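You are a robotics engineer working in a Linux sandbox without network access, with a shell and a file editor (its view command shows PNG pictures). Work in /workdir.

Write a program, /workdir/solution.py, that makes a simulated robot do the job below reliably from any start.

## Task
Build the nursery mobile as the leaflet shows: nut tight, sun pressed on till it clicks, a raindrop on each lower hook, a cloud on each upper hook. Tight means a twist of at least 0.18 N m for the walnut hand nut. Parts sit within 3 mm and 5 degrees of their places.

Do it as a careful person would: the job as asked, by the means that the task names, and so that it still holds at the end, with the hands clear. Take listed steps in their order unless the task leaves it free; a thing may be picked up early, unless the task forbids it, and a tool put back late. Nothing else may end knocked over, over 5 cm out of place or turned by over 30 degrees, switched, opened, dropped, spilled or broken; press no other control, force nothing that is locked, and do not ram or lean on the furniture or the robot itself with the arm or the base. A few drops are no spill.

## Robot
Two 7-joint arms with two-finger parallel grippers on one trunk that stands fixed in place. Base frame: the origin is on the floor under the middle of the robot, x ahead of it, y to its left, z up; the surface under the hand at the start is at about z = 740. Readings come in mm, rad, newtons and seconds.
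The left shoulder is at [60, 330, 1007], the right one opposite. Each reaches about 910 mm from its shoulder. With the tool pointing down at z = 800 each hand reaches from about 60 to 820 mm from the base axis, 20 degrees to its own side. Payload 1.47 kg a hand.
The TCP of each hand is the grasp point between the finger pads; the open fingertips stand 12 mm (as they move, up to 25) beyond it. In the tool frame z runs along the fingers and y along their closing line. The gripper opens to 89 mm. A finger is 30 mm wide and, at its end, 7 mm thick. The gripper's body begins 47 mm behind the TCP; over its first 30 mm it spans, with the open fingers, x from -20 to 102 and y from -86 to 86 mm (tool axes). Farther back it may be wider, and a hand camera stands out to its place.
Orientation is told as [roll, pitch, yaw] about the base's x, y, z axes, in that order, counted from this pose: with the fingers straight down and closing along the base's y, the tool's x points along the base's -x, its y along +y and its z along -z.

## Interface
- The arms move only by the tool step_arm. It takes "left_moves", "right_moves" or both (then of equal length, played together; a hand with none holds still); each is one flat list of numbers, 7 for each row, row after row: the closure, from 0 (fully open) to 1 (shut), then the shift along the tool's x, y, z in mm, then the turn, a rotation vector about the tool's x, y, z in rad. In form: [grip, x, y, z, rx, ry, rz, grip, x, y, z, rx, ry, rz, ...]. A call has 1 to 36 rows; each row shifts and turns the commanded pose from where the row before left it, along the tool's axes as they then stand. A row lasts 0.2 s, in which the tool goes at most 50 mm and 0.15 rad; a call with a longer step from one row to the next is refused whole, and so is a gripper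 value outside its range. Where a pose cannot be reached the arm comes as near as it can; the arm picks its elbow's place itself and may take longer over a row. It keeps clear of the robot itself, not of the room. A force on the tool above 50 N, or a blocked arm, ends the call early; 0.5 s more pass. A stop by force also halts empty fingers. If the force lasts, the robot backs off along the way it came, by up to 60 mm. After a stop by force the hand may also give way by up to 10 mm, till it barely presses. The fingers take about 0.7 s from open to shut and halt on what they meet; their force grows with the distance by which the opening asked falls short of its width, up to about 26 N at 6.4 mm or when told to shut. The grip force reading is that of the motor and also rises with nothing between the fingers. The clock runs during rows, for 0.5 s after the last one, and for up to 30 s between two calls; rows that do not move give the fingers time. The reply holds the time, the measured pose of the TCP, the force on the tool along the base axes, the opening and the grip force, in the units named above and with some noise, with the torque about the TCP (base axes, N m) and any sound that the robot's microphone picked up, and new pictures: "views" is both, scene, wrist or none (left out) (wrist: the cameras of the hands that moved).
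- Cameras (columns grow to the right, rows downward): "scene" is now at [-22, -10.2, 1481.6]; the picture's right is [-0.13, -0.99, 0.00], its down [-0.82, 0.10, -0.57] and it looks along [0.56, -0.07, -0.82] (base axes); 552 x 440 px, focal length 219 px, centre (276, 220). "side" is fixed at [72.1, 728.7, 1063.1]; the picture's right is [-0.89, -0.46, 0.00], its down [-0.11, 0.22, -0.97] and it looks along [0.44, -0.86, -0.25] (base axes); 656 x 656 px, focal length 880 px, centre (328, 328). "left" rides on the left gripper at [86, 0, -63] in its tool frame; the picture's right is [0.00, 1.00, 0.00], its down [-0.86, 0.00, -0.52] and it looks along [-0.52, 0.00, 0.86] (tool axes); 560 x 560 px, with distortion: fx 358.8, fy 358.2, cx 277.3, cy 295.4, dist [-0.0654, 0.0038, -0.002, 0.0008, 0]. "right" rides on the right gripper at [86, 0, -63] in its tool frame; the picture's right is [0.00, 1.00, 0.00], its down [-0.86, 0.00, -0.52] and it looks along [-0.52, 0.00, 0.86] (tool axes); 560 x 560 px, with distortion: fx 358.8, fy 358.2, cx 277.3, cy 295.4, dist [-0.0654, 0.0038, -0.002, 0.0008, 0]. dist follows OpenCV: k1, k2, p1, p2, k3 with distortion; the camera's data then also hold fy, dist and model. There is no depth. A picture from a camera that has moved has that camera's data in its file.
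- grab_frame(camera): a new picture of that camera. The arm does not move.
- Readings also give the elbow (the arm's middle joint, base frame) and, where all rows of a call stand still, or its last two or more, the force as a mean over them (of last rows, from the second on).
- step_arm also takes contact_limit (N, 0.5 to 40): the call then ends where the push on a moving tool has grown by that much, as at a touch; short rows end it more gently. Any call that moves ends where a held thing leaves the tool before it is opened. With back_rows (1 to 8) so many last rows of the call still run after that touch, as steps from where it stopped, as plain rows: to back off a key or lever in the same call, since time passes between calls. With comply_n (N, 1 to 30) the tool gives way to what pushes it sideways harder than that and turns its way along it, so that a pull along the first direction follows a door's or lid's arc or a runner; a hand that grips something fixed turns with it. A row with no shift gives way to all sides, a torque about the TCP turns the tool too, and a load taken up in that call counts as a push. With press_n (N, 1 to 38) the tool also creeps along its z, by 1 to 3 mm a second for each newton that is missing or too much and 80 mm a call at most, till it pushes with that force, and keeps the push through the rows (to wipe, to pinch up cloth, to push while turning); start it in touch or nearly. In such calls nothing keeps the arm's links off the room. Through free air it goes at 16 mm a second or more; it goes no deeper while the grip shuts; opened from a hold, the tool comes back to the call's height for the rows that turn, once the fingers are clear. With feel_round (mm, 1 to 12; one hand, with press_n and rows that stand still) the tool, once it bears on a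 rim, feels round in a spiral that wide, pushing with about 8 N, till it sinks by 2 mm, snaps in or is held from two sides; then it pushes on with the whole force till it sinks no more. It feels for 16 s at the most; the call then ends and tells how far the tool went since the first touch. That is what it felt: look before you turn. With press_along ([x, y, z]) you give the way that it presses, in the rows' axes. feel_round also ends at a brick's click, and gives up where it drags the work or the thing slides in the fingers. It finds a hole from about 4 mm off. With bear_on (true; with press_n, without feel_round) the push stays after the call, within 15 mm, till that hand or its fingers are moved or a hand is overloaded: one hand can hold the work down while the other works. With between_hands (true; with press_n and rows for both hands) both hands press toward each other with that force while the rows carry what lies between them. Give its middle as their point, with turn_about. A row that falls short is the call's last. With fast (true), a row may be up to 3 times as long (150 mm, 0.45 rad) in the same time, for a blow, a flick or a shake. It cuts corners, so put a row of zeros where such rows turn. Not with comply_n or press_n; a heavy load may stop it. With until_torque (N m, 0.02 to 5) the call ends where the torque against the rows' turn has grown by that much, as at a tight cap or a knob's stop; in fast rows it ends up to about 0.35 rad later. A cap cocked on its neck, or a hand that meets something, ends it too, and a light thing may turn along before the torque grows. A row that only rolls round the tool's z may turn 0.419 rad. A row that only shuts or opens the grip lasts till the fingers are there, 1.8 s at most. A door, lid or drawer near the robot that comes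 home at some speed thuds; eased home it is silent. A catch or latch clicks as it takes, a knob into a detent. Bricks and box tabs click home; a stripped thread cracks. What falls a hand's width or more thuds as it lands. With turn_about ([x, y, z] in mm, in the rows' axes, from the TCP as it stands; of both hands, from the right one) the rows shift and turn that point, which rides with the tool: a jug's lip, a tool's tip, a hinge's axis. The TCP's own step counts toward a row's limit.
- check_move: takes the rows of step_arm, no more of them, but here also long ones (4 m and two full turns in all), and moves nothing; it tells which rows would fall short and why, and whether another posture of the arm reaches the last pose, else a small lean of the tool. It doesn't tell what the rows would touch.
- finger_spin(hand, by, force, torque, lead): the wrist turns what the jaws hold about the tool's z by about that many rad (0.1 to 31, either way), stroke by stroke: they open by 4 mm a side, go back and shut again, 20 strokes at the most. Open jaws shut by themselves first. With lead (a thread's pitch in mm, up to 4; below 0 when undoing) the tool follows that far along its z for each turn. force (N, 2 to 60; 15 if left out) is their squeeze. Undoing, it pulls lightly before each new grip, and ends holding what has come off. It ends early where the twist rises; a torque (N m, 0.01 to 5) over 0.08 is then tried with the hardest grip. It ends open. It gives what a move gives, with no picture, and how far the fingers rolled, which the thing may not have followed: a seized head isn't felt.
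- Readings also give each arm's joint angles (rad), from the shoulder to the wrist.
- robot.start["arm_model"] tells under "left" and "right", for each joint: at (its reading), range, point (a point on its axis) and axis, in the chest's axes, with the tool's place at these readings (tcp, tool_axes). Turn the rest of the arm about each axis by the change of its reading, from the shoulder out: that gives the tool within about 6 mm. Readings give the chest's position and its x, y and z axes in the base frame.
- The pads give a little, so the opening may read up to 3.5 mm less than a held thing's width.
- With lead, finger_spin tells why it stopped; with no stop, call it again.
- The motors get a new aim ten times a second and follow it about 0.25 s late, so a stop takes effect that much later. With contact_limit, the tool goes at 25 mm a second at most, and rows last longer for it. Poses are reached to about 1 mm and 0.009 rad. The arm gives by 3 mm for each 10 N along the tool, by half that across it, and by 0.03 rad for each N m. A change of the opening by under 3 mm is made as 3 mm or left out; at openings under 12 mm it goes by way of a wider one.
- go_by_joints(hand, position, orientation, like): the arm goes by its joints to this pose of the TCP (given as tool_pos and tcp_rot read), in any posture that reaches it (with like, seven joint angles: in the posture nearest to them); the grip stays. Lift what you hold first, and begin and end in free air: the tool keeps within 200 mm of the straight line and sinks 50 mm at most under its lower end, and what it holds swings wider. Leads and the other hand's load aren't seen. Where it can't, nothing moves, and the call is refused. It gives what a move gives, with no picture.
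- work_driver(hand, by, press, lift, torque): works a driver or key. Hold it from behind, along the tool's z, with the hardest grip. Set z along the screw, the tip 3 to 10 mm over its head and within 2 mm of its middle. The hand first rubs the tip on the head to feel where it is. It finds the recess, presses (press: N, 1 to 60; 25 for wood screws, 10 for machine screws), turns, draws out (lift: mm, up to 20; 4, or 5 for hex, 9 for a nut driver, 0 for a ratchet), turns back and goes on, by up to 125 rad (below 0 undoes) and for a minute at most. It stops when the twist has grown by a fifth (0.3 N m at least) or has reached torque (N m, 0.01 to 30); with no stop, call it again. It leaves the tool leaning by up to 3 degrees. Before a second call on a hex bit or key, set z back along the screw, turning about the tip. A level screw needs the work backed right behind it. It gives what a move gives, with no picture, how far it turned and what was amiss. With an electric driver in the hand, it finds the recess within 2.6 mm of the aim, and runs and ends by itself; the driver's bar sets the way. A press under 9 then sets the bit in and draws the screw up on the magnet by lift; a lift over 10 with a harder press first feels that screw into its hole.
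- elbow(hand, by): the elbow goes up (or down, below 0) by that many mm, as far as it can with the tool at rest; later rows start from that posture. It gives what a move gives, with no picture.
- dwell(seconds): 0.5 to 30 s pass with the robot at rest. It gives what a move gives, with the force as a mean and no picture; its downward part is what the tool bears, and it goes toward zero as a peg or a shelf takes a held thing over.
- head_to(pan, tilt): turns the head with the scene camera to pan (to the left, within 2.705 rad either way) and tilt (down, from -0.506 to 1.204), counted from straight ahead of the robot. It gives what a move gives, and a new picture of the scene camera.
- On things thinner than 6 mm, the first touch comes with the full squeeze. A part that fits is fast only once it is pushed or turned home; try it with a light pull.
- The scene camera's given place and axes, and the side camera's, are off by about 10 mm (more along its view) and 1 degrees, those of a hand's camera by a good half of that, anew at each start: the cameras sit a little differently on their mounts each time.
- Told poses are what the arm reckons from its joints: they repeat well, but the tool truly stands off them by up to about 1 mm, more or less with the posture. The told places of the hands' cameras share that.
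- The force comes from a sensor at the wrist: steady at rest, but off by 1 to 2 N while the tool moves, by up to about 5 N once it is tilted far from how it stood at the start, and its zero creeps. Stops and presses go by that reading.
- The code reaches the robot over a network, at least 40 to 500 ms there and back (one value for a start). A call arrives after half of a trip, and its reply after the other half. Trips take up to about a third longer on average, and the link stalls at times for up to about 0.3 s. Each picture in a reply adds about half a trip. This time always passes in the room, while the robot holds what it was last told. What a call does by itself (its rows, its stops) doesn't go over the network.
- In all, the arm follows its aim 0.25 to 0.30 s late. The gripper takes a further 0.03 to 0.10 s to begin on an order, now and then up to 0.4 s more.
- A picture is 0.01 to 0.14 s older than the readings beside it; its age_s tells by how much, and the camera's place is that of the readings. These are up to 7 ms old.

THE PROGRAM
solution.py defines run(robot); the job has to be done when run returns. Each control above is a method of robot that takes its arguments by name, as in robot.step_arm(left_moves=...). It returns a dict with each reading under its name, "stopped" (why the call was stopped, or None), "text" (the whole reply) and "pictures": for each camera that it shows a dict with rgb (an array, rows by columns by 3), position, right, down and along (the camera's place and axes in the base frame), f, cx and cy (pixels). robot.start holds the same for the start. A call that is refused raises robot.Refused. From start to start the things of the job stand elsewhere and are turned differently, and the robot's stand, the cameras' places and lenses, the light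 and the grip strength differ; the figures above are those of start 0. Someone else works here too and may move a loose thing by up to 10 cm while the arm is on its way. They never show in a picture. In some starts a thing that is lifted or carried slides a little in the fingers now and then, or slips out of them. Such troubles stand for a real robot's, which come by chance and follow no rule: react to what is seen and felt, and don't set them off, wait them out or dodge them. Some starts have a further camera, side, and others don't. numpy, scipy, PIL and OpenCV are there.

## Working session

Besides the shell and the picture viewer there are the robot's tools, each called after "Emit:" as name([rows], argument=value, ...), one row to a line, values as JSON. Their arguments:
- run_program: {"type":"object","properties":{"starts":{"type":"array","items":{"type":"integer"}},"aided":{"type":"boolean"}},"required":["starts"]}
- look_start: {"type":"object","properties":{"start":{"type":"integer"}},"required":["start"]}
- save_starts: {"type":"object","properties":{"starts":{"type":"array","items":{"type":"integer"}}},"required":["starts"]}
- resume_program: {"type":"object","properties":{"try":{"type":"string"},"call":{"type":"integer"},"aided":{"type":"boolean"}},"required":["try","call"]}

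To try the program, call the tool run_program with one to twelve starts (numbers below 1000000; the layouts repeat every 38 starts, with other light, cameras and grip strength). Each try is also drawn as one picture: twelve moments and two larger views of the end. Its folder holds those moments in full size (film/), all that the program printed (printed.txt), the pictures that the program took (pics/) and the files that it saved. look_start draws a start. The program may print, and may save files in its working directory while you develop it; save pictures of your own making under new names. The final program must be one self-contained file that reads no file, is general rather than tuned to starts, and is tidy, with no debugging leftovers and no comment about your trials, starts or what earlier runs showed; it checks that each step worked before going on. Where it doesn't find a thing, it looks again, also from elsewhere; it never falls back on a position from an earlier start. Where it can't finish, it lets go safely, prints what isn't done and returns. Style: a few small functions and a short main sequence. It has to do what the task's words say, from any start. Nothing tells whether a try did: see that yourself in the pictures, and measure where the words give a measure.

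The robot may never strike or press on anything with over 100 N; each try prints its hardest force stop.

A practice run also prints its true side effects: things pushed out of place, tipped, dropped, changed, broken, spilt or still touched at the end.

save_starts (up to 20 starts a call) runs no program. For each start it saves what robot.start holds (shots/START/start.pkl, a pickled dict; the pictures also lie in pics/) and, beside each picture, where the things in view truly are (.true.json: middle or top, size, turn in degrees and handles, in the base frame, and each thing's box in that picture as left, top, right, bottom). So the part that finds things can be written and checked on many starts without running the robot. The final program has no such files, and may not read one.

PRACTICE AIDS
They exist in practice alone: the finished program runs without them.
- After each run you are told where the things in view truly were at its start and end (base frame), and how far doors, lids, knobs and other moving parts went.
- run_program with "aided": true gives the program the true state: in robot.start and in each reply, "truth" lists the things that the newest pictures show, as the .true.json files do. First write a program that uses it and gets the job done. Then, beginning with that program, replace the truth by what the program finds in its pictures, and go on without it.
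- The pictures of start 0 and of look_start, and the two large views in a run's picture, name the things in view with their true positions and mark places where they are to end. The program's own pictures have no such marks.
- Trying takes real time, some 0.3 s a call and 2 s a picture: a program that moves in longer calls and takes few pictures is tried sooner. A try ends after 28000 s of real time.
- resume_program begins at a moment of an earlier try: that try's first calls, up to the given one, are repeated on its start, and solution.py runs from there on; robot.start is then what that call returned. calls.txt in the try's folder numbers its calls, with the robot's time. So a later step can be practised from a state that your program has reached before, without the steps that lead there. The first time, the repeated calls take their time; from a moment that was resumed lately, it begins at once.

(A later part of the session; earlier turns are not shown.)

```bash
cd /workdir && ls && wc -l src/*.py && cat src/10_geometry.py src/20_camera.py src/30_shapes.py
```

```text
__pycache__
ba0.py
build.py
cal0.pkl
cal0.py
cal1.py
cal2.py
cal2_cam.pkl
cal2_tool.pkl
cams.pkl
collect.py
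dev.py
fake.py
hdr.py
kin0.py
lay.py
lib0.py
mont.py
mounts.pkl
off.py
p1.py
pics
rect.py
runs
shots
show.py
solution.py
src
start0
t1.py
t10.py
t2.py
t3.py
t4.py
t5.py
t5s.sh
t6.py
t7.py
t8.py
t9.py
truth.py
v
vis0.py
  139 src/10_geometry.py
  148 src/20_camera.py
  156 src/30_shapes.py
   70 src/35_find.py
  123 src/40_arm.py
  196 src/50_plan.py
  139 src/60_look.py
  156 src/70_handle.py
  186 src/80_steps.py
 1313 total
"""Builds the nursery mobile with both arms, guided by the hand cameras and the wrist force.

Lengths are in mm and angles in rad. A pose is a 4 x 4 matrix in the robot's base frame.
A part's own frame has its origin in the middle of its foot and z upward.
"""
from contextlib import suppress
from dataclasses import dataclass, field, replace

import cv2
import numpy as np
from scipy.ndimage import gaussian_filter1d
from scipy.spatial.distance import cdist
from scipy.spatial.transform import Rotation

BOARD, TABLE = 747., 740.
WALL = -625.
DOWN = np.diag([-1., 1., -1., 1.])
UP = np.array([0., 0., 1.])


class Trouble(Exception):
    """A step did not work out as planned."""


# ---------------------------------------------------------------- poses

def pose(x=0., y=0., z=0., yaw=0., pitch=0., roll=0.):
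    out = np.eye(4)
    out[:3, :3] = Rotation.from_euler('xyz', [roll, pitch, yaw]).as_matrix()
    out[:3, 3] = x, y, z
    return out


def nudged(start, steps):
    """The poses got by shifting start and turning it about its origin, in base axes."""
    steps = np.atleast_2d(steps)
    out = np.tile(start, (len(steps), 1, 1))
    out[:, :3, 3] += steps[:, :3]
    out[:, :3, :3] = Rotation.from_rotvec(steps[:, 3:]).as_matrix() @ start[:3, :3]
    return out


def difference(a, b):
    """The step by which nudged() leads from pose b to pose a."""
    turn = a[..., :3, :3] @ np.swapaxes(b[..., :3, :3], -1, -2)
    return np.concatenate([a[..., :3, 3] - b[..., :3, 3], Rotation.from_matrix(turn).as_rotvec()], -1)


def carried(poses, points):
    return points @ np.swapaxes(poses[..., :3, :3], -1, -2) + poses[..., None, :3, 3]


def inverse(matrix):
    return np.linalg.inv(matrix)


def size(vectors):
    return np.linalg.norm(vectors, axis=-1)


def unit(vectors):
    return vectors / np.maximum(size(vectors), 1e-9)[..., None]


def angles(count):
    return np.arange(count) * 2 * np.pi / count


def heading(matrix):
    return np.arctan2(matrix[1, 0], matrix[0, 0])


def tilt(matrix):
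    return np.arccos(np.clip(matrix[2, 2], -1, 1))


def gap_between(a, b):
    return size(a[:3, 3] - b[:3, 3])


def fingertip(gap):
    return np.sqrt(55 ** 2 - (gap / 2 - 9) ** 2) - 30


def hand_boxes(gap):
    """Low and high corners of boxes round the gripper, in the tool frame. The first four are the fingers."""
    tip, half, wide = fingertip(gap), gap / 2, min(90, 54 + gap / 2)
    return np.array([[-15.5, half, tip - 11, 15.5, half + 7, tip], [-15.5, -half - 7, tip - 11, 15.5, -half, tip],
                     [-15.5, half, tip - 62, 15.5, half + 14, tip - 11],
                     [-15.5, -half - 14, tip - 62, 15.5, -half, tip - 11],
                     [-22, -wide, -104, 22, wide, -42], [-28, -55, -150, 28, 55, -47], [-61, -21, -125, -25, 21, -81],
                     [73, -16, -107, 113, 16, -58], [25, -12, -140, 80, 12, -85]]).reshape(-1, 2, 3)


def corners(boxes):
    return np.stack([boxes[:, [i, j, k], [0, 1, 2]] for i in (0, 1) for j in (0, 1) for k in (0, 1)], 1)


class Chain:
    """Kinematics of one arm, for many postures at once. The third joint stays at zero: elbow up."""

    def __init__(self, model, chest):
        self.zero, self.range = np.array(model['at']), np.array(model['range'])
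        self.point, self.axis = np.array(model['point']) + chest, unit(np.array(model['axis']))
        self.tool = pose(*(np.array(model['tcp']) + chest))
        self.tool[:3, :3] = Rotation.from_matrix(np.transpose(model['tool_axes'])).as_matrix()

    def forward(self, joints):
        """Tool poses, and a point on each joint's axis with that axis."""
        joints = np.atleast_2d(joints)
        link, points, axes = np.tile(np.eye(4), (len(joints), 1, 1)), [], []
        for point, axis, angle in zip(self.point, self.axis, (joints - self.zero).T):
            points.append(carried(link, point[None])[:, 0])
            axes.append(link[:, :3, :3] @ axis)
            link = link @ nudged(pose(*point), np.outer(angle, np.r_[0, 0, 0, axis])) @ pose(*-point)
        return link @ self.tool, np.stack(points, 1), np.stack(axes, 1)

    def solve(self, tools):
        """Postures for these tool poses; NaN where there is none well within the joints' ranges."""
        tools = np.reshape(tools, (-1, 4, 4))
        joints = np.tile([0., 0., 0., 1.6, 0., 1.2, 0.], (len(tools), 1))
        reach = tools[:, :3, 3] - 150 * tools[:, :3, 2] - self.point[0]
        joints[:, 0] = np.arctan2(reach[:, 1], reach[:, 0]) * self.axis[0, 2]
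        now, _, axes = self.forward(joints)
        flat = np.cross(np.cross(axes[:, 6], tools[:, :3, 0]), axes[:, 6])
        joints[:, 6] = np.arctan2((np.cross(now[:, :3, 0], flat) * axes[:, 6]).sum(1), (now[:, :3, 0] * flat).sum(1))
        weight = np.array([1, 1, 1, 300, 300, 300])
        for _ in range(25):
            now, points, axes = self.forward(joints)
            error = difference(tools, now) * weight
            jacobian = np.concatenate([np.cross(axes, now[:, None, :3, 3] - points), axes], 2) * weight
            jacobian[:, 2] = 0
            step = np.linalg.solve(jacobian @ np.swapaxes(jacobian, 1, 2) + 50 * np.eye(7),
                                   jacobian @ error[..., None])[..., 0]
            joints += step / np.maximum(1, abs(step).max(1) / .4)[:, None]
        joints[:, 6] = (joints[:, 6] + np.pi) % (2 * np.pi) - np.pi
        within = (joints > self.range[:, 0] + .2) & (joints < self.range[:, 1] - .2)
        good = (size(error) < 1) & within.all(1) & (joints[:, 3] > .65) & (abs(joints[:, 4]) < 1.7)
        return np.where(good[:, None], joints, np.nan)


# ---------------------------------------------------------------- fitting shapes to pictures

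NOMINAL_MOUNT = pose(86, 0, -63, np.pi / 2, 0, np.radians(-31.13))


class Shape:
    """Probes on a thing's outline: rows of point, tangent, radius, colour weights and a flag.

    A probe's edge lies its radius off the point, across the tangent as the camera sees it. The colour weights
    make the inside brighter than the outside. Flagged probes count only on the silhouette of their convex hull.
    """

    def __init__(self, *probes):
        self.probes = np.vstack(probes)
        self.point, self.tangent, self.colour = self.probes[:, :3], self.probes[:, 3:6], self.probes[:, 7:13]
        self.radius, self.convex = self.probes[:, 6], self.probes[:, 13] > 0
        self.groups = 1. * (self.colour[:, None] == np.unique(self.colour, axis=0)).all(2)
        self.balls = np.unique(self.probes[:, [0, 1, 2, 6]].round(2), axis=0)
        self.hull = np.unique(self.probes[self.convex][:, [0, 1, 2, 6]].round(2), axis=0)


def weighed(change, colours):
    """How much of a change of colour is of the wanted sort. Two sets of weights are tried."""
    return np.maximum((change * colours[..., :3]).sum(-1), (change * colours[..., 3:]).sum(-1))


class View:
    """A picture of a hand camera, with the place that it was taken from."""

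    def __init__(self, picture, tool, mount, gap):
        self.picture, self.tool, self.gap, self.camera = picture, tool, gap, tool @ mount
        self.eye = self.camera[:3, 3]
        self.image = cv2.GaussianBlur(picture['rgb'].astype(np.float32), (0, 0), .7) + 8
        self.free = np.zeros(self.image.shape[:2], np.uint8)
        self.free[5:-50, 5:-5] = 1
        for box in corners(hand_boxes(gap)[:4]):
            cv2.fillConvexPoly(self.free, cv2.convexHull(self.pixels(carried(tool, box)).astype(np.int32)), 0)

    def pixels(self, points):
        local = (points - self.eye) @ self.camera[:3, :3]
        depth = np.maximum(local[..., 2], .6 * size(local[..., :2]) + 1)
        x, y, lens = local[..., 0] / depth, local[..., 1] / depth, self.picture
        k1, k2, p1, p2, k3 = lens['dist']
        r = x * x + y * y
        gain = 1 + r * (k1 + r * (k2 + r * k3))
        return np.stack([lens['cx'] + lens['f'] * (x * gain + 2 * p1 * x * y + p2 * (r + 2 * x * x)),
                         lens['cy'] + lens['fy'] * (y * gain + p1 * (r + 2 * y * y) + 2 * p2 * x * y)], -1)

    def sample(self, pixels, layer=None):
        layer = self.image if layer is None else layer
        return cv2.remap(layer, pixels.astype(np.float32), None, cv2.INTER_LINEAR,
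                         borderMode=cv2.BORDER_REPLICATE)

    def shows(self, point):
        return self.sample(self.pixels(point)[None, None], self.free)[0, 0] > 0

    def outline(self, shape, poses):
        """For each pose and probe: its pixel, the pixels per mm outward, and whether it can be seen."""
        points = carried(poses, shape.point)
        normals = unit(np.cross(points - self.eye, shape.tangent @ np.swapaxes(poses[:, :3, :3], 1, 2)))
        edge = points + shape.radius[:, None] * normals
        spots = self.pixels(edge)
        seen = self.sample(spots, self.free) > 0
        if len(shape.hull):
            own = (normals[:, shape.convex] @ poses[:, :3, :3]).astype(np.float32)
            farthest = (own @ shape.hull[:, :3].T.astype(np.float32) + shape.hull[:, 3].astype(np.float32)).max(2)
            seen[:, shape.convex] &= (own * shape.point[shape.convex]).sum(2) + shape.radius[shape.convex] > farthest - .3
        return spots, self.pixels(edge + normals) - spots, seen

    def contrast(self, shape, poses, width):
        """For each pose and probe: how clearly there is an edge of the right colour, and whether it can be seen."""
        spots, outward, seen = self.outline(shape, poses)
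        width = np.maximum(width, 1.8 / size(outward))
        depth = np.where(shape.radius > 0, np.minimum(shape.radius, width), width)
        inside = self.sample(spots - outward * depth[..., None])
        outside = self.sample(spots + outward * width[..., None])
        return np.tanh(4 * weighed((inside - outside) / (inside + outside), shape.colour)) * seen, seen

    def edges(self, spots, normals, colours, reach):
        """How far along its normal each probe's nearest clear edge lies, in pixels, and how clear it is."""
        along = np.arange(-reach - 3, reach + 3.01, .25)
        line = spots[:, None] + along[:, None] * normals[:, None]
        sideways = normals[:, None, ::-1] * [1.5, -1.5]
        strip = self.sample(line) + self.sample(line + sideways) + self.sample(line - sideways)
        slope = weighed(-4 * gaussian_filter1d(strip / strip.mean(1, keepdims=True), 2.5, 1, 1), colours[:, None])
        best, row = np.argmax((slope * np.exp(-.5 * (along / reach) ** 2))[:, 12:-12], 1) + 12, np.arange(len(spots))
        for _ in range(4):
            best += np.argmax([slope[row, best + step] for step in (-1, 0, 1)], 0) - 1
        before, peak, after = (slope[row, best + step] for step in (-1, 0, 1))
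        return along[best] + np.clip((before - after) / np.minimum(before - 2 * peak + after, -1e-6), -2, 2) / 8, peak


def match(sights, poses, width=1.):
    """How well a shape lies on edges in the views, from 0 to 1, for each pose. Each of its colours has to fit."""
    sums = counts = 0
    for view, shape in sights:
        values, seen = view.contrast(shape, np.reshape(poses, (-1, 4, 4)), width)
        sums, counts = sums + values @ shape.groups, counts + seen @ shape.groups
    return ((counts * np.sqrt(np.maximum(sums / (counts + 1), 0))).sum(1) / (counts.sum(1) + 1.5)) ** 2


def stirred(start, frame, steps):
    """The poses got by moving start along and about the axes of a frame."""
    return frame @ nudged(np.eye(4), steps) @ inverse(frame) @ start


def refine(sights, start, frame, freedom, reaches=(5, 3, 2, 1.5)):
    """The pose near start that puts the probes on the edges. Freedom: how far it may move in the frame's axes."""
    small = np.array([.1, .1, .1, .001, .001, .001])
    total, hold = np.zeros(6), 1 / np.array(freedom) ** 2
    for reach in reaches:
        poses, rows = stirred(start, frame, total + np.vstack([np.zeros(6), np.diag(small)])), []
        for view, shape in sights:
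            spots, outward, seen = view.outline(shape, poses)
            normals = unit(outward[0])
            offset, clear = view.edges(spots[0], normals, shape.colour, reach)
            slopes = ((spots[1:] - spots[0]) * normals).sum(2).T / small
            rows.append(np.column_stack([slopes, offset, np.clip(clear * 12 - .3, 0, 1) * seen[0]]))
        slopes, offset, trust = np.hsplit(np.vstack(rows), [6, 7])
        step = np.zeros(6)
        for _ in range(5):
            weighted = slopes * trust / (1 + ((offset - slopes @ step[:, None]) / (reach / 2)) ** 2) / reach
            step = np.linalg.solve(weighted.T @ slopes + np.diag(hold), weighted.T @ offset[:, 0] - hold * total)
        total += step
    return stirred(start, frame, total)[0]


def explore(sights, guesses, pivot, spread, widths=(3., 2., 1.3)):
    """The best pose bred from the guesses, by shifting them and turning them about a point of the shape."""
    random, poses = np.random.default_rng(0), np.reshape(guesses, (-1, 4, 4))
    for turn, width in enumerate(widths):
        parents = poses[np.arange(max(len(poses), 400)) % len(poses)]
        frames = np.tile(np.eye(4), (len(parents), 1, 1))
        frames[:, :3, 3] = carried(parents, np.array([pivot]))[:, 0]
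        steps = random.normal(size=(len(parents), 6)) * spread * .5 ** turn
        steps[:len(poses)] = 0
        poses = stirred(parents, frames, steps)
        poses = poses[np.argsort(-match(sights, poses, width))[:16]]
    return poses[0]


def fit(sights, guesses, height, spread, freedom):
    """The best pose of a shape and how well it matches; it turns about the point at this height of its axis."""
    rough = explore(sights, guesses, height * UP, spread)
    fine = refine(sights, rough, pose(*carried(rough, height * UP[None])[0]), np.maximum(freedom, 1e-4))
    return fine, match(sights, fine)[0]


# ---------------------------------------------------------------- what the things look like

BRASS, YELLOW, BLUE, WHITE = (.3, 1.4, -1.7) * 2, (1.5, .2, -1.8) * 2, (-2, 1, .7) * 2, (-2.6, 0, 2.9, .5, .5, .5)
TEAL, RED, DARK, LIGHT = (-1.7, .8, .6) * 2, (1.6, -2.2, .2) * 2, (0, -1.2, -.4) * 2, (1.5, 1.5, 1.5) * 2
STEEL, BEECH = (-1.5, 0, 1.7, -.6, -.6, -.2), (2.5, -1.5, -1.8, 1.6, .6, .3)


def probes(points, tangents, radius, colour, convex=False):
    points, tangents = np.broadcast_arrays(np.atleast_2d(points), tangents)
    return np.column_stack([points, unit(tangents), np.tile([radius, *colour, convex], (len(points), 1))])


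def edge(start, end, count, colour, radius=0., convex=False):
    share = (np.arange(count)[:, None] + .5) / count
    return probes(np.multiply(start, 1 - share) + np.multiply(end, share), np.subtract(end, start), radius, colour, convex)


def rod(start, end, radius, count, colour, convex=False):
    return np.vstack([edge(a, b, count, colour, radius, convex) for a, b in ((start, end), (end, start))])


def circle(radius, height, colour, count=20, convex=False):
    c, s = np.cos(angles(count)), np.sin(angles(count))
    return probes(np.column_stack([radius * c, radius * s, 0 * c + height]), np.column_stack([-s, c, 0 * c]),
                  0, colour, convex)


def square(width, height, colour, count=3, convex=False):
    points = np.array([[1, 1, 0], [-1, 1, 0], [-1, -1, 0], [1, -1, 0]]) * width / 2 + height * UP
    return np.vstack([edge(points[i - 1], points[i], count, colour, convex=convex) for i in range(4)])


def ball(centre, radius, colour, count=24):
    height = np.linspace(-1, 1, count + 2)[1:-1]
    around, flat = np.arange(count) * 2.39996, np.sqrt(1 - height ** 2)
    return probes(centre, np.column_stack([flat * np.cos(around), flat * np.sin(around), height]), radius, colour, True)


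def moved(where, rows):
    return np.column_stack([carried(where, rows[:, :3]), rows[:, 3:6] @ where[:3, :3].T, rows[:, 6:]])


def cylinder(radius, height, colour, count=20):
    rims = np.vstack([circle(radius, side * height / 2, colour, count, True) for side in (-1, 1)])
    middle = pose(z=height / 2)
    return np.vstack([moved(middle, rims), moved(middle @ pose(roll=np.pi), rims)])


def eye(height):
    ring = circle(9.3, 0, BRASS, 14)
    ring[:, 6] = 1.15
    return np.vstack([moved(pose(z=height, roll=side * np.pi / 2), ring) for side in (-1, 1)])


def hooks(hollow, yaw):
    """Four wires, each with a dip at this distance from the middle and a ball beyond it."""
    bends = [(19, 0, 11), (hollow - 18, 0, 11), (hollow, 0, 3), (hollow + 12, 0, 11)]
    wire = np.vstack([rod(a, b, 1.7, count, BRASS) for a, b, count in zip(bends, bends[1:], (4, 2, 2))]
                     + [ball((hollow + 15, 0, 15.5), 2.7, BRASS, 6) * np.r_[np.ones(13), 0]])
    return np.vstack([moved(pose(yaw=yaw + turn), wire) for turn in angles(4)])


def fingers(gap):
    """The edges of both fingers that the hand camera sees against the room."""
    lines = [((15.6, 2.8, -1.8), (15.6, 6.2, -1.8), 3), ((15.6, 6.9, -3.5), (15.6, 6.9, -14 if gap > 30 else -10), 5),
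             ((-10, 0, -.7), (11, 0, -.7), 6), ((-14.8, 0, -33), (-14.8, 0, -7), 8)]
    if gap < 50:
        lines.append(((7.9, 13.8, -15), (7.9, 13.8, -29), 5))
    shift, mirror = np.array([0, gap / 2, np.sqrt(55.45 ** 2 - (gap / 2 - 8.96) ** 2) - 30.45]), np.array([1, -1, 1])
    return Shape(*(edge(b + shift, a + shift, count, DARK) for a, b, count in lines),
                 *(edge((a + shift) * mirror, (b + shift) * mirror, count, DARK) for a, b, count in lines))


def block(width, low, high, colour, count=3):
    """An upright square bar."""
    rims = np.vstack([square(width, side * (high - low) / 2, colour, count, True) for side in (-1, 1)])
    sides = [rod((x, y, low), (x, y, high), 0, count, colour, True) for x in (-width / 2, width / 2) for y in (-width / 2, width / 2)]
    middle = pose(z=(low + high) / 2)
    return np.vstack([moved(middle, rims), moved(middle @ pose(roll=np.pi), rims), *sides])


def grip(height, wide, tight, width, lean=0., at=(0, 0), yaw=0., roll=0.):
    """A grip that has the part's axis, at this height, at (x, z) of the tool. A lean below 0 lowers the camera."""
    tool = pose(z=height, yaw=yaw) @ pose(roll=roll) @ pose(pitch=lean) @ DOWN @ pose(-at[0], 0, -at[1])
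    return Grip(tool, wide, tight, width)


def eye_grips(height):
    return [grip(height, 36, 17.5, 20.9, lean, (0, 14), np.pi / 2, roll)
            for roll in (0, .25, -.25) for lean in (-.3, -.15, -.5, .3, .55)]


@dataclass(eq=False)
class Grip:
    """The tool's pose in the part's frame, the openings to come with and to hold with, and the part's width."""
    tool: np.ndarray
    wide: float
    tight: float
    width: float


@dataclass(eq=False)
class Kind:
    """A sort of thing. Its spot (colour, inner and outer radius, height) is what gives it away from afar.

    A thing that can topple has a body: the height and width at which to take it while it lies.
    """
    name: str
    shape: Shape
    spot: tuple
    grips: list = field(default_factory=list)
    symmetry: int = 0
    eye: float = 0.
    body: tuple = None
    spare_grips: list = field(default_factory=list)


@dataclass(eq=False)
class Part:
    kind: Kind
    pose: np.ndarray = None
    mounted: bool = False


STUD = np.vstack([rod((0, 0, 195), (0, 0, 205), 3.8, 6, STEEL), circle(3, 207, STEEL, 8)])
BASE = Kind('base', Shape(square(16.3, 24, DARK, 6), circle(64, 22, LIGHT, 24)), (DARK, 3, 18, 26), symmetry=4)
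HOLDER = Kind('holder', Shape(block(49.8, 0, 20, DARK)), (DARK, 19, 42, 15), symmetry=4)
POST = Kind('post', Shape(STUD, rod((0, 0, 180), (0, 0, 194), 3.8, 4, STEEL), rod((0, 0, 25), (0, 0, 96), 12, 6, BEECH),
                          block(10, 100, 178, BEECH, 5)), (BEECH, 6, 20, 100),
            [grip(162, 36, 0, 10, lean, (0, 14)) for lean in (0, -.35, .35)], 4)
TEAL_RING = Kind('teal ring', Shape(cylinder(28.6, 10, TEAL, 28)), (TEAL, 22, 37, 7), [grip(5, 78, 55, 58, -.68, (10.5, 20))],
                 spare_grips=[grip(23.5, 78, 55, 58)])
LARGE_CROSS = Kind('large cross', Shape(hooks(80, 0), square(10.5, 14, DARK, 4)), (DARK, 1, 11, 16),
                   [grip(26, 46, 0, 33.5, yaw=np.pi / 4)], 4)
SLEEVE = Kind('sleeve', Shape(cylinder(10.8, 44, WHITE), rod((0, 0, 4), (0, 0, 42), 11, 4, WHITE), circle(7.4, 44, DARK, 14)),
              (DARK, 3, 9.3, 46), [grip(55, 38, 0, 22)], body=(9, 22))
SMALL_CROSS = Kind('small cross', Shape(hooks(58, np.pi / 4), square(10.6, 14, DARK), cylinder(16.6, 14, DARK)),
                   (DARK, 11, 26, 9), [grip(26, 46, 0, 33.5)], 4)
RED_RING = Kind('red ring', Shape(cylinder(13.6, 10, RED, 24)), (RED, 10, 21, 7), [grip(26.3, 44, 0, 28)])
NUT = Kind('nut', Shape(cylinder(14.7, 14, DARK, 24), circle(4.1, 14, DARK, 12)), (DARK, 9, 23, 9), [grip(26.3, 46, 0, 29.5)])
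SUN = Kind('sun', Shape(ball((0, 0, 13), 17, YELLOW, 30), *(ball((17 * np.cos(a), 17 * np.sin(a), 11), 5, YELLOW, 12)
                                                           for a in angles(12))),
           (YELLOW, 12, 30, 14), [grip(27.5, 58, 37, 43)])
DROP = Kind('raindrop', Shape(ball((0, 0, 11), 12.6, BLUE, 36), ball((0, 0, 34), 2.8, BLUE, 12), eye(53),
                              rod((0, 0, 39), (0, 0, 43), 1, 1, BRASS)), (BLUE, 7, 24, 12), eye_grips(53), 2, 53, (9, 25))
CLOUD = Kind('cloud', Shape(ball((-14.5, 0, 9), 9.7, WHITE, 24), ball((14.5, 0, 9), 9.7, WHITE, 24),
                            ball((0, 0, 17.5), 10.7, WHITE, 36), eye(44), rod((0, 0, 30), (0, 0, 34), 1, 1, BRASS)),
             (WHITE, 6, 32, 12), eye_grips(44), 2, 44, (5, 48))

# The parts of the stack in the leaflet's order, with the heights over the post's foot where each is let go and ends.
STACK = {POST: (0, 0), TEAL_RING: (20, 20), LARGE_CROSS: (142, 98), SLEEVE: (112, 112), SMALL_CROSS: (156, 156),
         RED_RING: (170, 170), NUT: (187.2, 180), SUN: (199.4, 198)}
# For each sort of ornament: its cross, the distance of the hooks' dips from the post, and the first hook's bearing.
HOOKS = {DROP: (LARGE_CROSS, 80, 0), CLOUD: (SMALL_CROSS, 58, np.pi / 4)}
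```

```bash
cd /workdir && cat src/35_find.py src/40_arm.py src/50_plan.py
```

```text
# ---------------------------------------------------------------- finding things in pictures

GRID, FOUND, SURE = 2., .4, .58


def grid(frame, xs, ys):
    x, y = np.meshgrid(np.arange(*xs, GRID), np.arange(*ys, GRID))
    return carried(frame, np.stack([x, y, 0 * x], -1)) * [1, 1, 0]


def ground(frame, points):
    """Height of the board or the table under these points."""
    local = carried(inverse(frame), np.atleast_2d(points))
    return np.where((local[..., 0] > -207) & (abs(local[..., 1]) < 302), BOARD, TABLE)


def spot(part):
    return carried(part.pose, part.kind.spot[3] * UP[None])[0]


def patches(views, kind, area):
    """Places in the area (a grid of points) that stand out to all sides as this kind's spot would, best first."""
    colour, inner, outer, height = kind.spot
    points, responses = area + (BOARD - 2 + height) * UP, []
    around = np.column_stack([np.cos(angles(12)), np.sin(angles(12))]) / GRID
    for view in views:
        pixels = view.pixels(points)
        shade = cv2.GaussianBlur(np.log(view.sample(pixels)), (0, 0), 1)
        inside, outside = ([np.roll(shade, np.rint(way * radius).astype(int), (0, 1)) for way in around]
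                           for radius in (inner, outer))
        hidden = (view.sample(pixels, view.free) == 0) | (unit(view.eye - points)[..., 2] < .6)
        contrast = (np.subtract(inside, outside) @ np.float32(colour).reshape(2, 3).T).max(-1)
        responses.append(np.ma.masked_array(np.sort(contrast, 0)[1:5].mean(0), hidden))
    response = cv2.GaussianBlur(np.ma.median(np.ma.stack(responses), 0).filled(0).astype(np.float32), (0, 0), 1.5)
    peaks = (response == cv2.dilate(response, np.ones((13, 13)))) & (response > .08)
    return points[peaks][np.argsort(-response[peaks])]


def best_sights(views, kind, point):
    showing = [view for view in views if view.shows(point)]
    showing.sort(key=lambda view: size(view.eye - point) / max(unit(view.eye - point)[2], .1))
    return [(view, kind.shape) for view in showing[:3]]


def locate(views, kind, point, frame):
    """The pose of a thing of this kind whose spot is near the point, and how well it matches."""
    sights, height = best_sights(views, kind, point), kind.spot[3]
    if not sights:
        return None, 0.
    floor = pose(point[0], point[1], ground(frame, point)[0])
    yaws = angles(8 * kind.symmetry)[:8] if kind.symmetry else [0.]
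    upright = [floor @ pose(x, y, yaw=yaw) for x in range(-10, 11, 5) for y in range(-10, 11, 5) for yaw in yaws]
    turn = .05 * bool(kind.symmetry)
    results = [fit(sights, upright, height, [2, 2, 0, 0, 0, turn], [6, 6, .4, 0, 0, turn * 4])]
    if abs(abs(carried(inverse(frame), point[None])[0, 1]) - 310) < 35:
        results.append(fit(sights, upright, height, [2, 2, 3, .2, .2, turn], [6, 6, 4, .2, .2, turn * 4]))
    if kind.body:
        lying = [floor @ pose(0, 0, 11.5, yaw) @ pose(y=aside, pitch=1.7) @ pose(z=-12, yaw=np.pi / 2 + roll)
                 for yaw in angles(32) for aside in (-7, 0, 7) for roll in angles(8)[:4 if kind is DROP else 1]]
        results.append(fit(sights, lying, 12, [2.5, 2.5, .5, .1, .1, .1], [6, 6, 1.5, .2, .2, .2]))
    return max(results, key=lambda result: result[1] + .04 * (result is results[0]))


def refit(part, views):
    """The pose of a part that is believed to be near its place and at its height, and how well it matches."""
    turn = .04 * bool(part.kind.symmetry)
    sights = [(view, part.kind.shape) for view in views]
    return fit(sights, part.pose, part.kind.spot[3], [2.5, 2.5, 0, 0, 0, turn], [4, 4, .3, 0, 0, turn * 3])


# ---------------------------------------------------------------- arms

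class Arm:
    def __init__(self, robot, side):
        self.robot, self.side = robot, side
        self.chain = Chain(robot.start['arm_model'][side], np.array(robot.start['chest position']))
        self.rest = pose(290, self.chain.point[0, 1], 1230, np.pi) @ DOWN
        self.mount = NOMINAL_MOUNT
        self.opening, self.trail = 89., []
        self.load = self.grip = self.hold = self.origin = None
        self.read(robot.start)

    def read(self, reply):
        roll, pitch, yaw = reply[self.side + '_tcp_rot']
        self.tool = pose(*reply[self.side + '_tool_pos'], yaw, pitch, roll) @ DOWN
        self.joints = np.array(reply[self.side + '_joint angles'])
        self.force = np.array(reply[self.side + '_wrist_force'])
        self.gap = reply[self.side + '_finger_gap']
        return reply

    def call(self, control, **arguments):
        try:
            return self.read(getattr(self.robot, control)(**arguments))
        except self.robot.Refused as refusal:
            raise Trouble(f'{control} was refused: {refusal}') from refusal

    def play(self, steps, **options):
        """Plays shifts and turns along the tool's axes, at the present opening."""
        rows = np.column_stack([np.full(len(steps), 1 - self.opening / 89), steps])
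        for first in range(0, len(rows), 36):
            reply = self.call('step_arm', **{self.side + '_moves': rows[first:first + 36].ravel().tolist()}, **options)
            if reply['stopped']:
                break
        return reply

    def wait(self, rows=1, **options):
        return self.play(np.zeros((rows, 6)), **options)

    def line(self, *targets, stride=25., **options):
        """Moves the tool straight from target to target; tells why it was stopped, if it was."""
        steps, now = [], self.tool
        for target in targets:
            whole = difference(target, now)
            count = int(max(size(whole[:3]) / stride, size(whole[3:]) / .1)) + 1
            way = nudged(now, np.outer(np.arange(count + 1) / count, whole))
            steps += list(difference(inverse(way[:-1]) @ way[1:], np.eye(4)))
            now = target
        return self.play(steps, **options)['stopped']

    def reach(self, target, limit, stride):
        """Moves straight on till the tool is there or touches something. Whether the load is held is seen later."""
        for _ in range(4):
            stopped = self.line(target, stride=stride, contact_limit=limit)
            if not stopped or 'left the tool' not in stopped:
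                break
        return not stopped

    def glide(self, *targets, limit=5., stride=25.):
        """Straight moves into a narrow place, which have to meet nothing. The way back is kept."""
        for target in targets:
            self.trail.append(self.tool)
            self.reach(target, limit, stride)
            if gap_between(self.tool, target) > 3:
                raise Trouble(f'the {self.side} hand was held up')

    def withdraw(self):
        while self.trail:
            self.reach(self.trail.pop(), 12., 25.)

    def settle(self, target):
        """Goes to a pose close by, as exactly as the arm can."""
        for _ in range(3):
            error = difference(target, self.tool)
            if size(error[:3]) < .3 and size(error[3:]) < .003:
                break
            self.reach(target, 5., 10.)

    def spread(self, opening):
        self.opening = opening
        self.wait(2)

    def release(self):
        """Opens the fingers and draws them back."""
        self.spread(self.grip.wide)
        self.load, self.trail = None, [self.tool @ pose(z=-75)]
        self.withdraw()

    def swing(self, *postures):
        """Goes from posture to posture by the joints, in pieces short enough to keep to the straight way."""
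        for goal in postures:
            count = int(np.ceil(abs(goal - self.joints).max() / 1.5 - .01))
            for posture in np.linspace(self.joints, goal, count + 1)[1:]:
                tool = self.chain.forward(posture)[0][0]
                angle = Rotation.from_matrix((tool @ DOWN)[:3, :3]).as_euler('xyz')
                for _ in range(2):
                    reply = self.call('go_by_joints', hand=self.side, position=tool[:3, 3].tolist(),
                                      orientation=angle.tolist(), like=posture.tolist())
                    if 'left the tool' not in (reply['stopped'] or ''):
                        break
                note('POSTURE', posture, self.joints) if abs(posture - self.joints).max() > .15 else None  #DBG
                if gap_between(self.tool, tool) > 8:
                    raise Trouble(f'the {self.side} arm fell short: {reply["stopped"]}')

    def look(self):
        picture = self.wait(views='wrist')['pictures'][self.side]
        return View(picture, self.tool, self.mount, self.gap)

    def limbs(self, joints):
        """The tool poses, and balls round the forearm and wrist, for these postures."""
        tools, points, _ = self.chain.forward(joints)
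        share = np.linspace(0, 1, 6)[:, None]
        centres = np.concatenate([points[:, 3, None] * (1 - share) + points[:, 4, None] * share,
                                  carried(tools, np.outer([-175, -215, -260], UP))], 1)
        return tools, centres, np.array([60.] * 6 + [48., 48., 52.])

    def balls(self):
        """Balls round the arm and hand as they stand."""
        _, centres, radii = self.limbs(self.joints)
        boxes = corners(hand_boxes(self.opening))
        hand = carried(self.tool, np.unique((boxes[:, None] + boxes[:, :, None]).reshape(-1, 3) / 2, axis=0))
        return np.vstack([np.column_stack([centres[0], radii]), np.column_stack([hand, np.full(len(hand), 2.)])])


# ---------------------------------------------------------------- finding room

ENOUGH, PLENTY = 5., 16.


def fixtures():
    """Balls round the leaflet, the spools, the cloth and the window sill, in the frame of the work place."""
    leaflet = [(173 + 145 * up, y, 265 * up - 7, 16) for up in np.linspace(0, 1, 14) for y in range(-210, 211, 21)]
    spools = [(x, y, 18, 26) for x in range(105, 300, 40) for y in (-345, -400)]
    cloth = [(x, y, -5, 35) for x in range(0, 300, 50) for y in (345, 395)]
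    sill = [(x, WALL, 215, 35) for x in range(-800, -360, 40)]
    return np.array(leaflet + spools + cloth + sill)


def placed(where, balls):
    return np.column_stack([carried(where, balls[:, :3]), balls[:, 3]])


def bounds(balls):
    return np.array([(balls[:, :3] - balls[:, 3:]).min(0), (balls[:, :3] + balls[:, 3:]).max(0)])


def from_above(goals, height=80.):
    """For each goal, the way straight down to it."""
    goals = np.reshape(goals, (-1, 4, 4))
    return np.stack([pose(z=height) @ goals, goals], 1)


def alike(kind):
    """The turns about its upright axis that leave a thing of this kind as it was."""
    return np.array([pose(yaw=yaw) for yaw in angles(kind.symmetry or 16)])


@dataclass(eq=False)
class Plan:
    """Which arm takes a part with which grip from which of its like poses, and the way that it brings it along."""
    worth: float
    arm: Arm
    part: Part
    grip: Grip
    start: np.ndarray
    way: np.ndarray


class Cell:
    """The two arms, and what is known of the things round them."""

    def __init__(self, robot):
        self.arms = [Arm(robot, 'left'), Arm(robot, 'right')]
        self.frame, self.base, self.holder = None, Part(BASE, mounted=True), Part(HOLDER)
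        self.parts = [Part(kind) for kind in (*STACK, *[DROP, CLOUD] * 4)]

    def other(self, arm):
        return self.arms[arm is self.arms[0]]

    def first(self, kind):
        return next(part for part in self.parts if part.kind is kind)

    def loose(self, *kinds):
        """The parts, of these kinds or of all, that are known to lie about."""
        return [part for part in self.parts if part.pose is not None and not part.mounted
                and (part.kind in kinds or not kinds) and not any(arm.load is part for arm in self.arms)]

    def mobile(self):
        return [part for part in (self.base, *self.parts) if part.mounted]

    def obstacles(self, *without, extra=()):
        things = [part for part in (*self.loose(), *self.mobile(), self.holder, *extra)
                  if part.pose is not None and part not in without]
        columns = [(*arm.chain.point[0, :2], z, 70) for arm in self.arms for z in range(780, 1050, 60)]
        return np.vstack([placed(self.frame, fixtures()), columns,
                          *(placed(part.pose, part.kind.shape.balls) for part in things)])

    def clearance(self, arm, joints, balls, opening, load=None):
        """For each posture, the least room round the hand, arm and load. The fingers may come a little nearer."""
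        joints = np.atleast_2d(joints)
        good, room = ~np.isnan(joints[:, 0]), np.full(len(joints), -np.inf)
        if not good.any():
            return room
        tools, centres, radii = arm.limbs(joints[good])
        hand = hand_boxes(opening) if load is None else np.concatenate([hand_boxes(opening), load[None]])
        nearest = cdist(centres.reshape(-1, 3), balls[:, :3]) - balls[:, 3]
        gaps = [(nearest.min(1).reshape(len(tools), -1) - radii).min(1)]
        rows, columns = np.nonzero(cdist(carried(tools, -50 * UP[None])[:, 0], balls[:, :3]) - balls[:, 3] < 175)
        local = np.einsum('ni,nij->nj', balls[columns, :3] - tools[rows, :3, 3], tools[rows, :3, :3])
        for number, (low, high) in enumerate(hand):
            outside = size(np.maximum(np.maximum(low - local, local - high), 0)) - balls[columns, 3]
            np.minimum.at(gaps[0], rows, outside + 3 * (number < 4))
        body = carried(tools, corners(hand[4:9]).reshape(-1, 3))
        gaps.append((body[..., 2] - ground(self.frame, body)).min(1) + 6)
        gaps.append((centres[..., 2] - radii).min(1) - BOARD)
        gaps.append((carried(inverse(self.frame), centres)[..., 1] - radii).min(1) - WALL)
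        room[good] = np.min(gaps, 0)
        return room

    def rooms(self, arm, ways, grips, balls):
        """The room that each grip has on each way of a part, and on the empty hand's way to and from its end."""
        tools = np.array([ways @ grip.tool for grip in grips])
        tools = np.concatenate([tools[:, :, -1:] @ [pose(z=-80), pose(z=-35)], tools], 2)
        joints = arm.chain.solve(tools)
        room = self.clearance(arm, joints, balls, grips[0].wide).reshape(tools.shape[:3]).min(2)
        joints = joints.reshape(*tools.shape[:3], 7)
        tips = carried(tools[:, :, -1], corners(hand_boxes(grips[0].width)[:2]).reshape(-1, 3))
        fit = (np.ptp(joints, axis=2).max(2) < 1.2) & ((tips[..., 2] - ground(self.frame, tips)).min(2) > -1.5)
        strain = .3 * abs(joints[:, :, -1, 6]) + abs(tools[:, :, -1, 1, 3] - arm.rest[1, 3]) / 400
        return np.where(fit, np.minimum(room, PLENTY) - strain, -np.inf)

    def plan(self, part, ways, balls, grips=None, extra=()):
        """The best plan to bring a part along one of these ways, on which the balls stand."""
        grips, starts = grips or part.kind.grips, part.pose @ alike(part.kind)
        ways = np.concatenate([ways @ turn for turn in alike(part.kind)])
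        plans = []
        for arm in self.arms:
            if arm.load is not None:
                continue
            giver = [self.other(arm).balls()] if self.other(arm).load is part else []
            taking = self.rooms(arm, from_above(starts), grips, np.vstack([self.obstacles(part, extra=extra), *giver]))
            bringing = self.rooms(arm, ways, grips, balls)
            for rank, (grip, take, bring) in enumerate(zip(grips, taking, bringing)):
                worth = min(take.max(), bring.max()) + .1 * (take.max() + bring.max() - 2 * PLENTY) - .15 * rank
                plans.append(Plan(worth, arm, part, grip, starts[take.argmax()], ways[bring.argmax()]))
        return max(plans, key=lambda plan: plan.worth)

    def travel(self, arm, tool):
        """Takes the hand to a pose, by way of raised postures where the direct way is not free."""
        balls = np.vstack([self.obstacles(), self.other(arm).balls()])
        load = arm.load and bounds(placed(arm.hold, arm.load.kind.shape.balls))
        ends = np.array([arm.joints, arm.chain.solve(tool)[0]])
        if np.isnan(ends).any():
            raise Trouble(f'the {arm.side} hand cannot reach there')

        def room(a, b):
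            way = np.linspace(a, b, int(abs(a - b).max() / .05) + 3)
            heights = arm.chain.forward(way)[0][:, 2, 3]
            if heights.min() < min(heights[0], heights[-1], 900) - 3:
                return -np.inf
            return self.clearance(arm, way, balls, arm.opening, load).min()

        needs = np.minimum(self.clearance(arm, ends, balls, arm.opening, load) * .8 - 1, 18)
        if room(*ends) > 18 or (gap_between(arm.tool, tool) < 60 and room(*ends) > needs.min()):
            return arm.swing(ends[1])
        stops = [[end] + [stop for stop in self.raised(arm, end) if room(end, stop) > need]
                 for end, need in zip(ends, needs)]
        routes = sorted(((a, b) for a in stops[0] for b in stops[1]),
                        key=lambda way: size(np.diff([ends[0], *way, ends[1]], axis=0)).sum())
        for need in (18, 10, needs.min()):
            for route in routes:
                if room(*route) > need:
                    return arm.swing(*route, ends[1])
        note('no way', ends, needs, [len(stop) for stop in stops], [room(*route) for route in routes[:8]])  #DBG
        raise Trouble(f'no free way for the {arm.side} arm')

    def raised(self, arm, joints):
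        tool = arm.chain.forward(joints)[0][0]
        inward, outward = unit(np.array([arm.chain.point[0] - tool[:3, 3], tool[:3, 3] - self.base.pose[:3, 3]])
                               * [1, 1, 0])
        shifts = [up * UP + aside for up in (40, 100, 170, 260) for aside in (0, 90 * inward, 70 * outward)]
        postures = arm.chain.solve([pose(*shift) @ tool for shift in shifts])
        return postures[abs(postures - joints).max(1) < 1.5]

    def park(self, arm):
        if gap_between(arm.tool, arm.rest) > 10:
            self.travel(arm, arm.rest)

    def take_over(self, arm):
        """Makes this arm the working one."""
        if self.other(arm).load is None:
            self.park(self.other(arm))

    def viewpoint(self, arm, target, distance):
        """The handiest tool pose with a steep view of a point, and its worth."""
        sight = unit(np.array([0, -.16, 1])) * distance
        tools = np.array([pose(yaw=yaw, pitch=pitch) @ DOWN for yaw in angles(12) for pitch in (0, .3)])
        tools[:, :3, 3] = target - carried(tools @ arm.mount, sight[None])[:, 0]
        joints = arm.chain.solve(tools)
        worth = np.minimum(self.clearance(arm, joints, self.obstacles(), arm.opening), 30)
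        worth -= 4 * np.nan_to_num(size(joints - arm.joints))
        return tools[np.argmax(worth)], worth.max()

    def look_at(self, arm, target, distance):
        self.take_over(arm)
        self.travel(arm, self.viewpoint(arm, target, distance)[0])
        return arm.look()

    def look_twice(self, arm, tool, axis, twice=True):
        """Takes the hand to a pose, with a picture from there and one from farther round an upright axis."""
        turned = stirred(tool, pose(*axis), np.outer([1.3, -1.3, .9, -.9, .5, -.5], [0, 0, 0, 0, 0, 1]))
        joints = arm.chain.solve([tool, *turned])
        room = self.clearance(arm, joints[1:], np.vstack([self.obstacles(), self.other(arm).balls()]), arm.opening)
        views = []
        for place in (*turned[(room > 15) & (abs(joints[1:] - joints[0]).max(1) < 2)][:twice], tool):
            self.travel(arm, place)
            views.append(arm.look())
        return views
```

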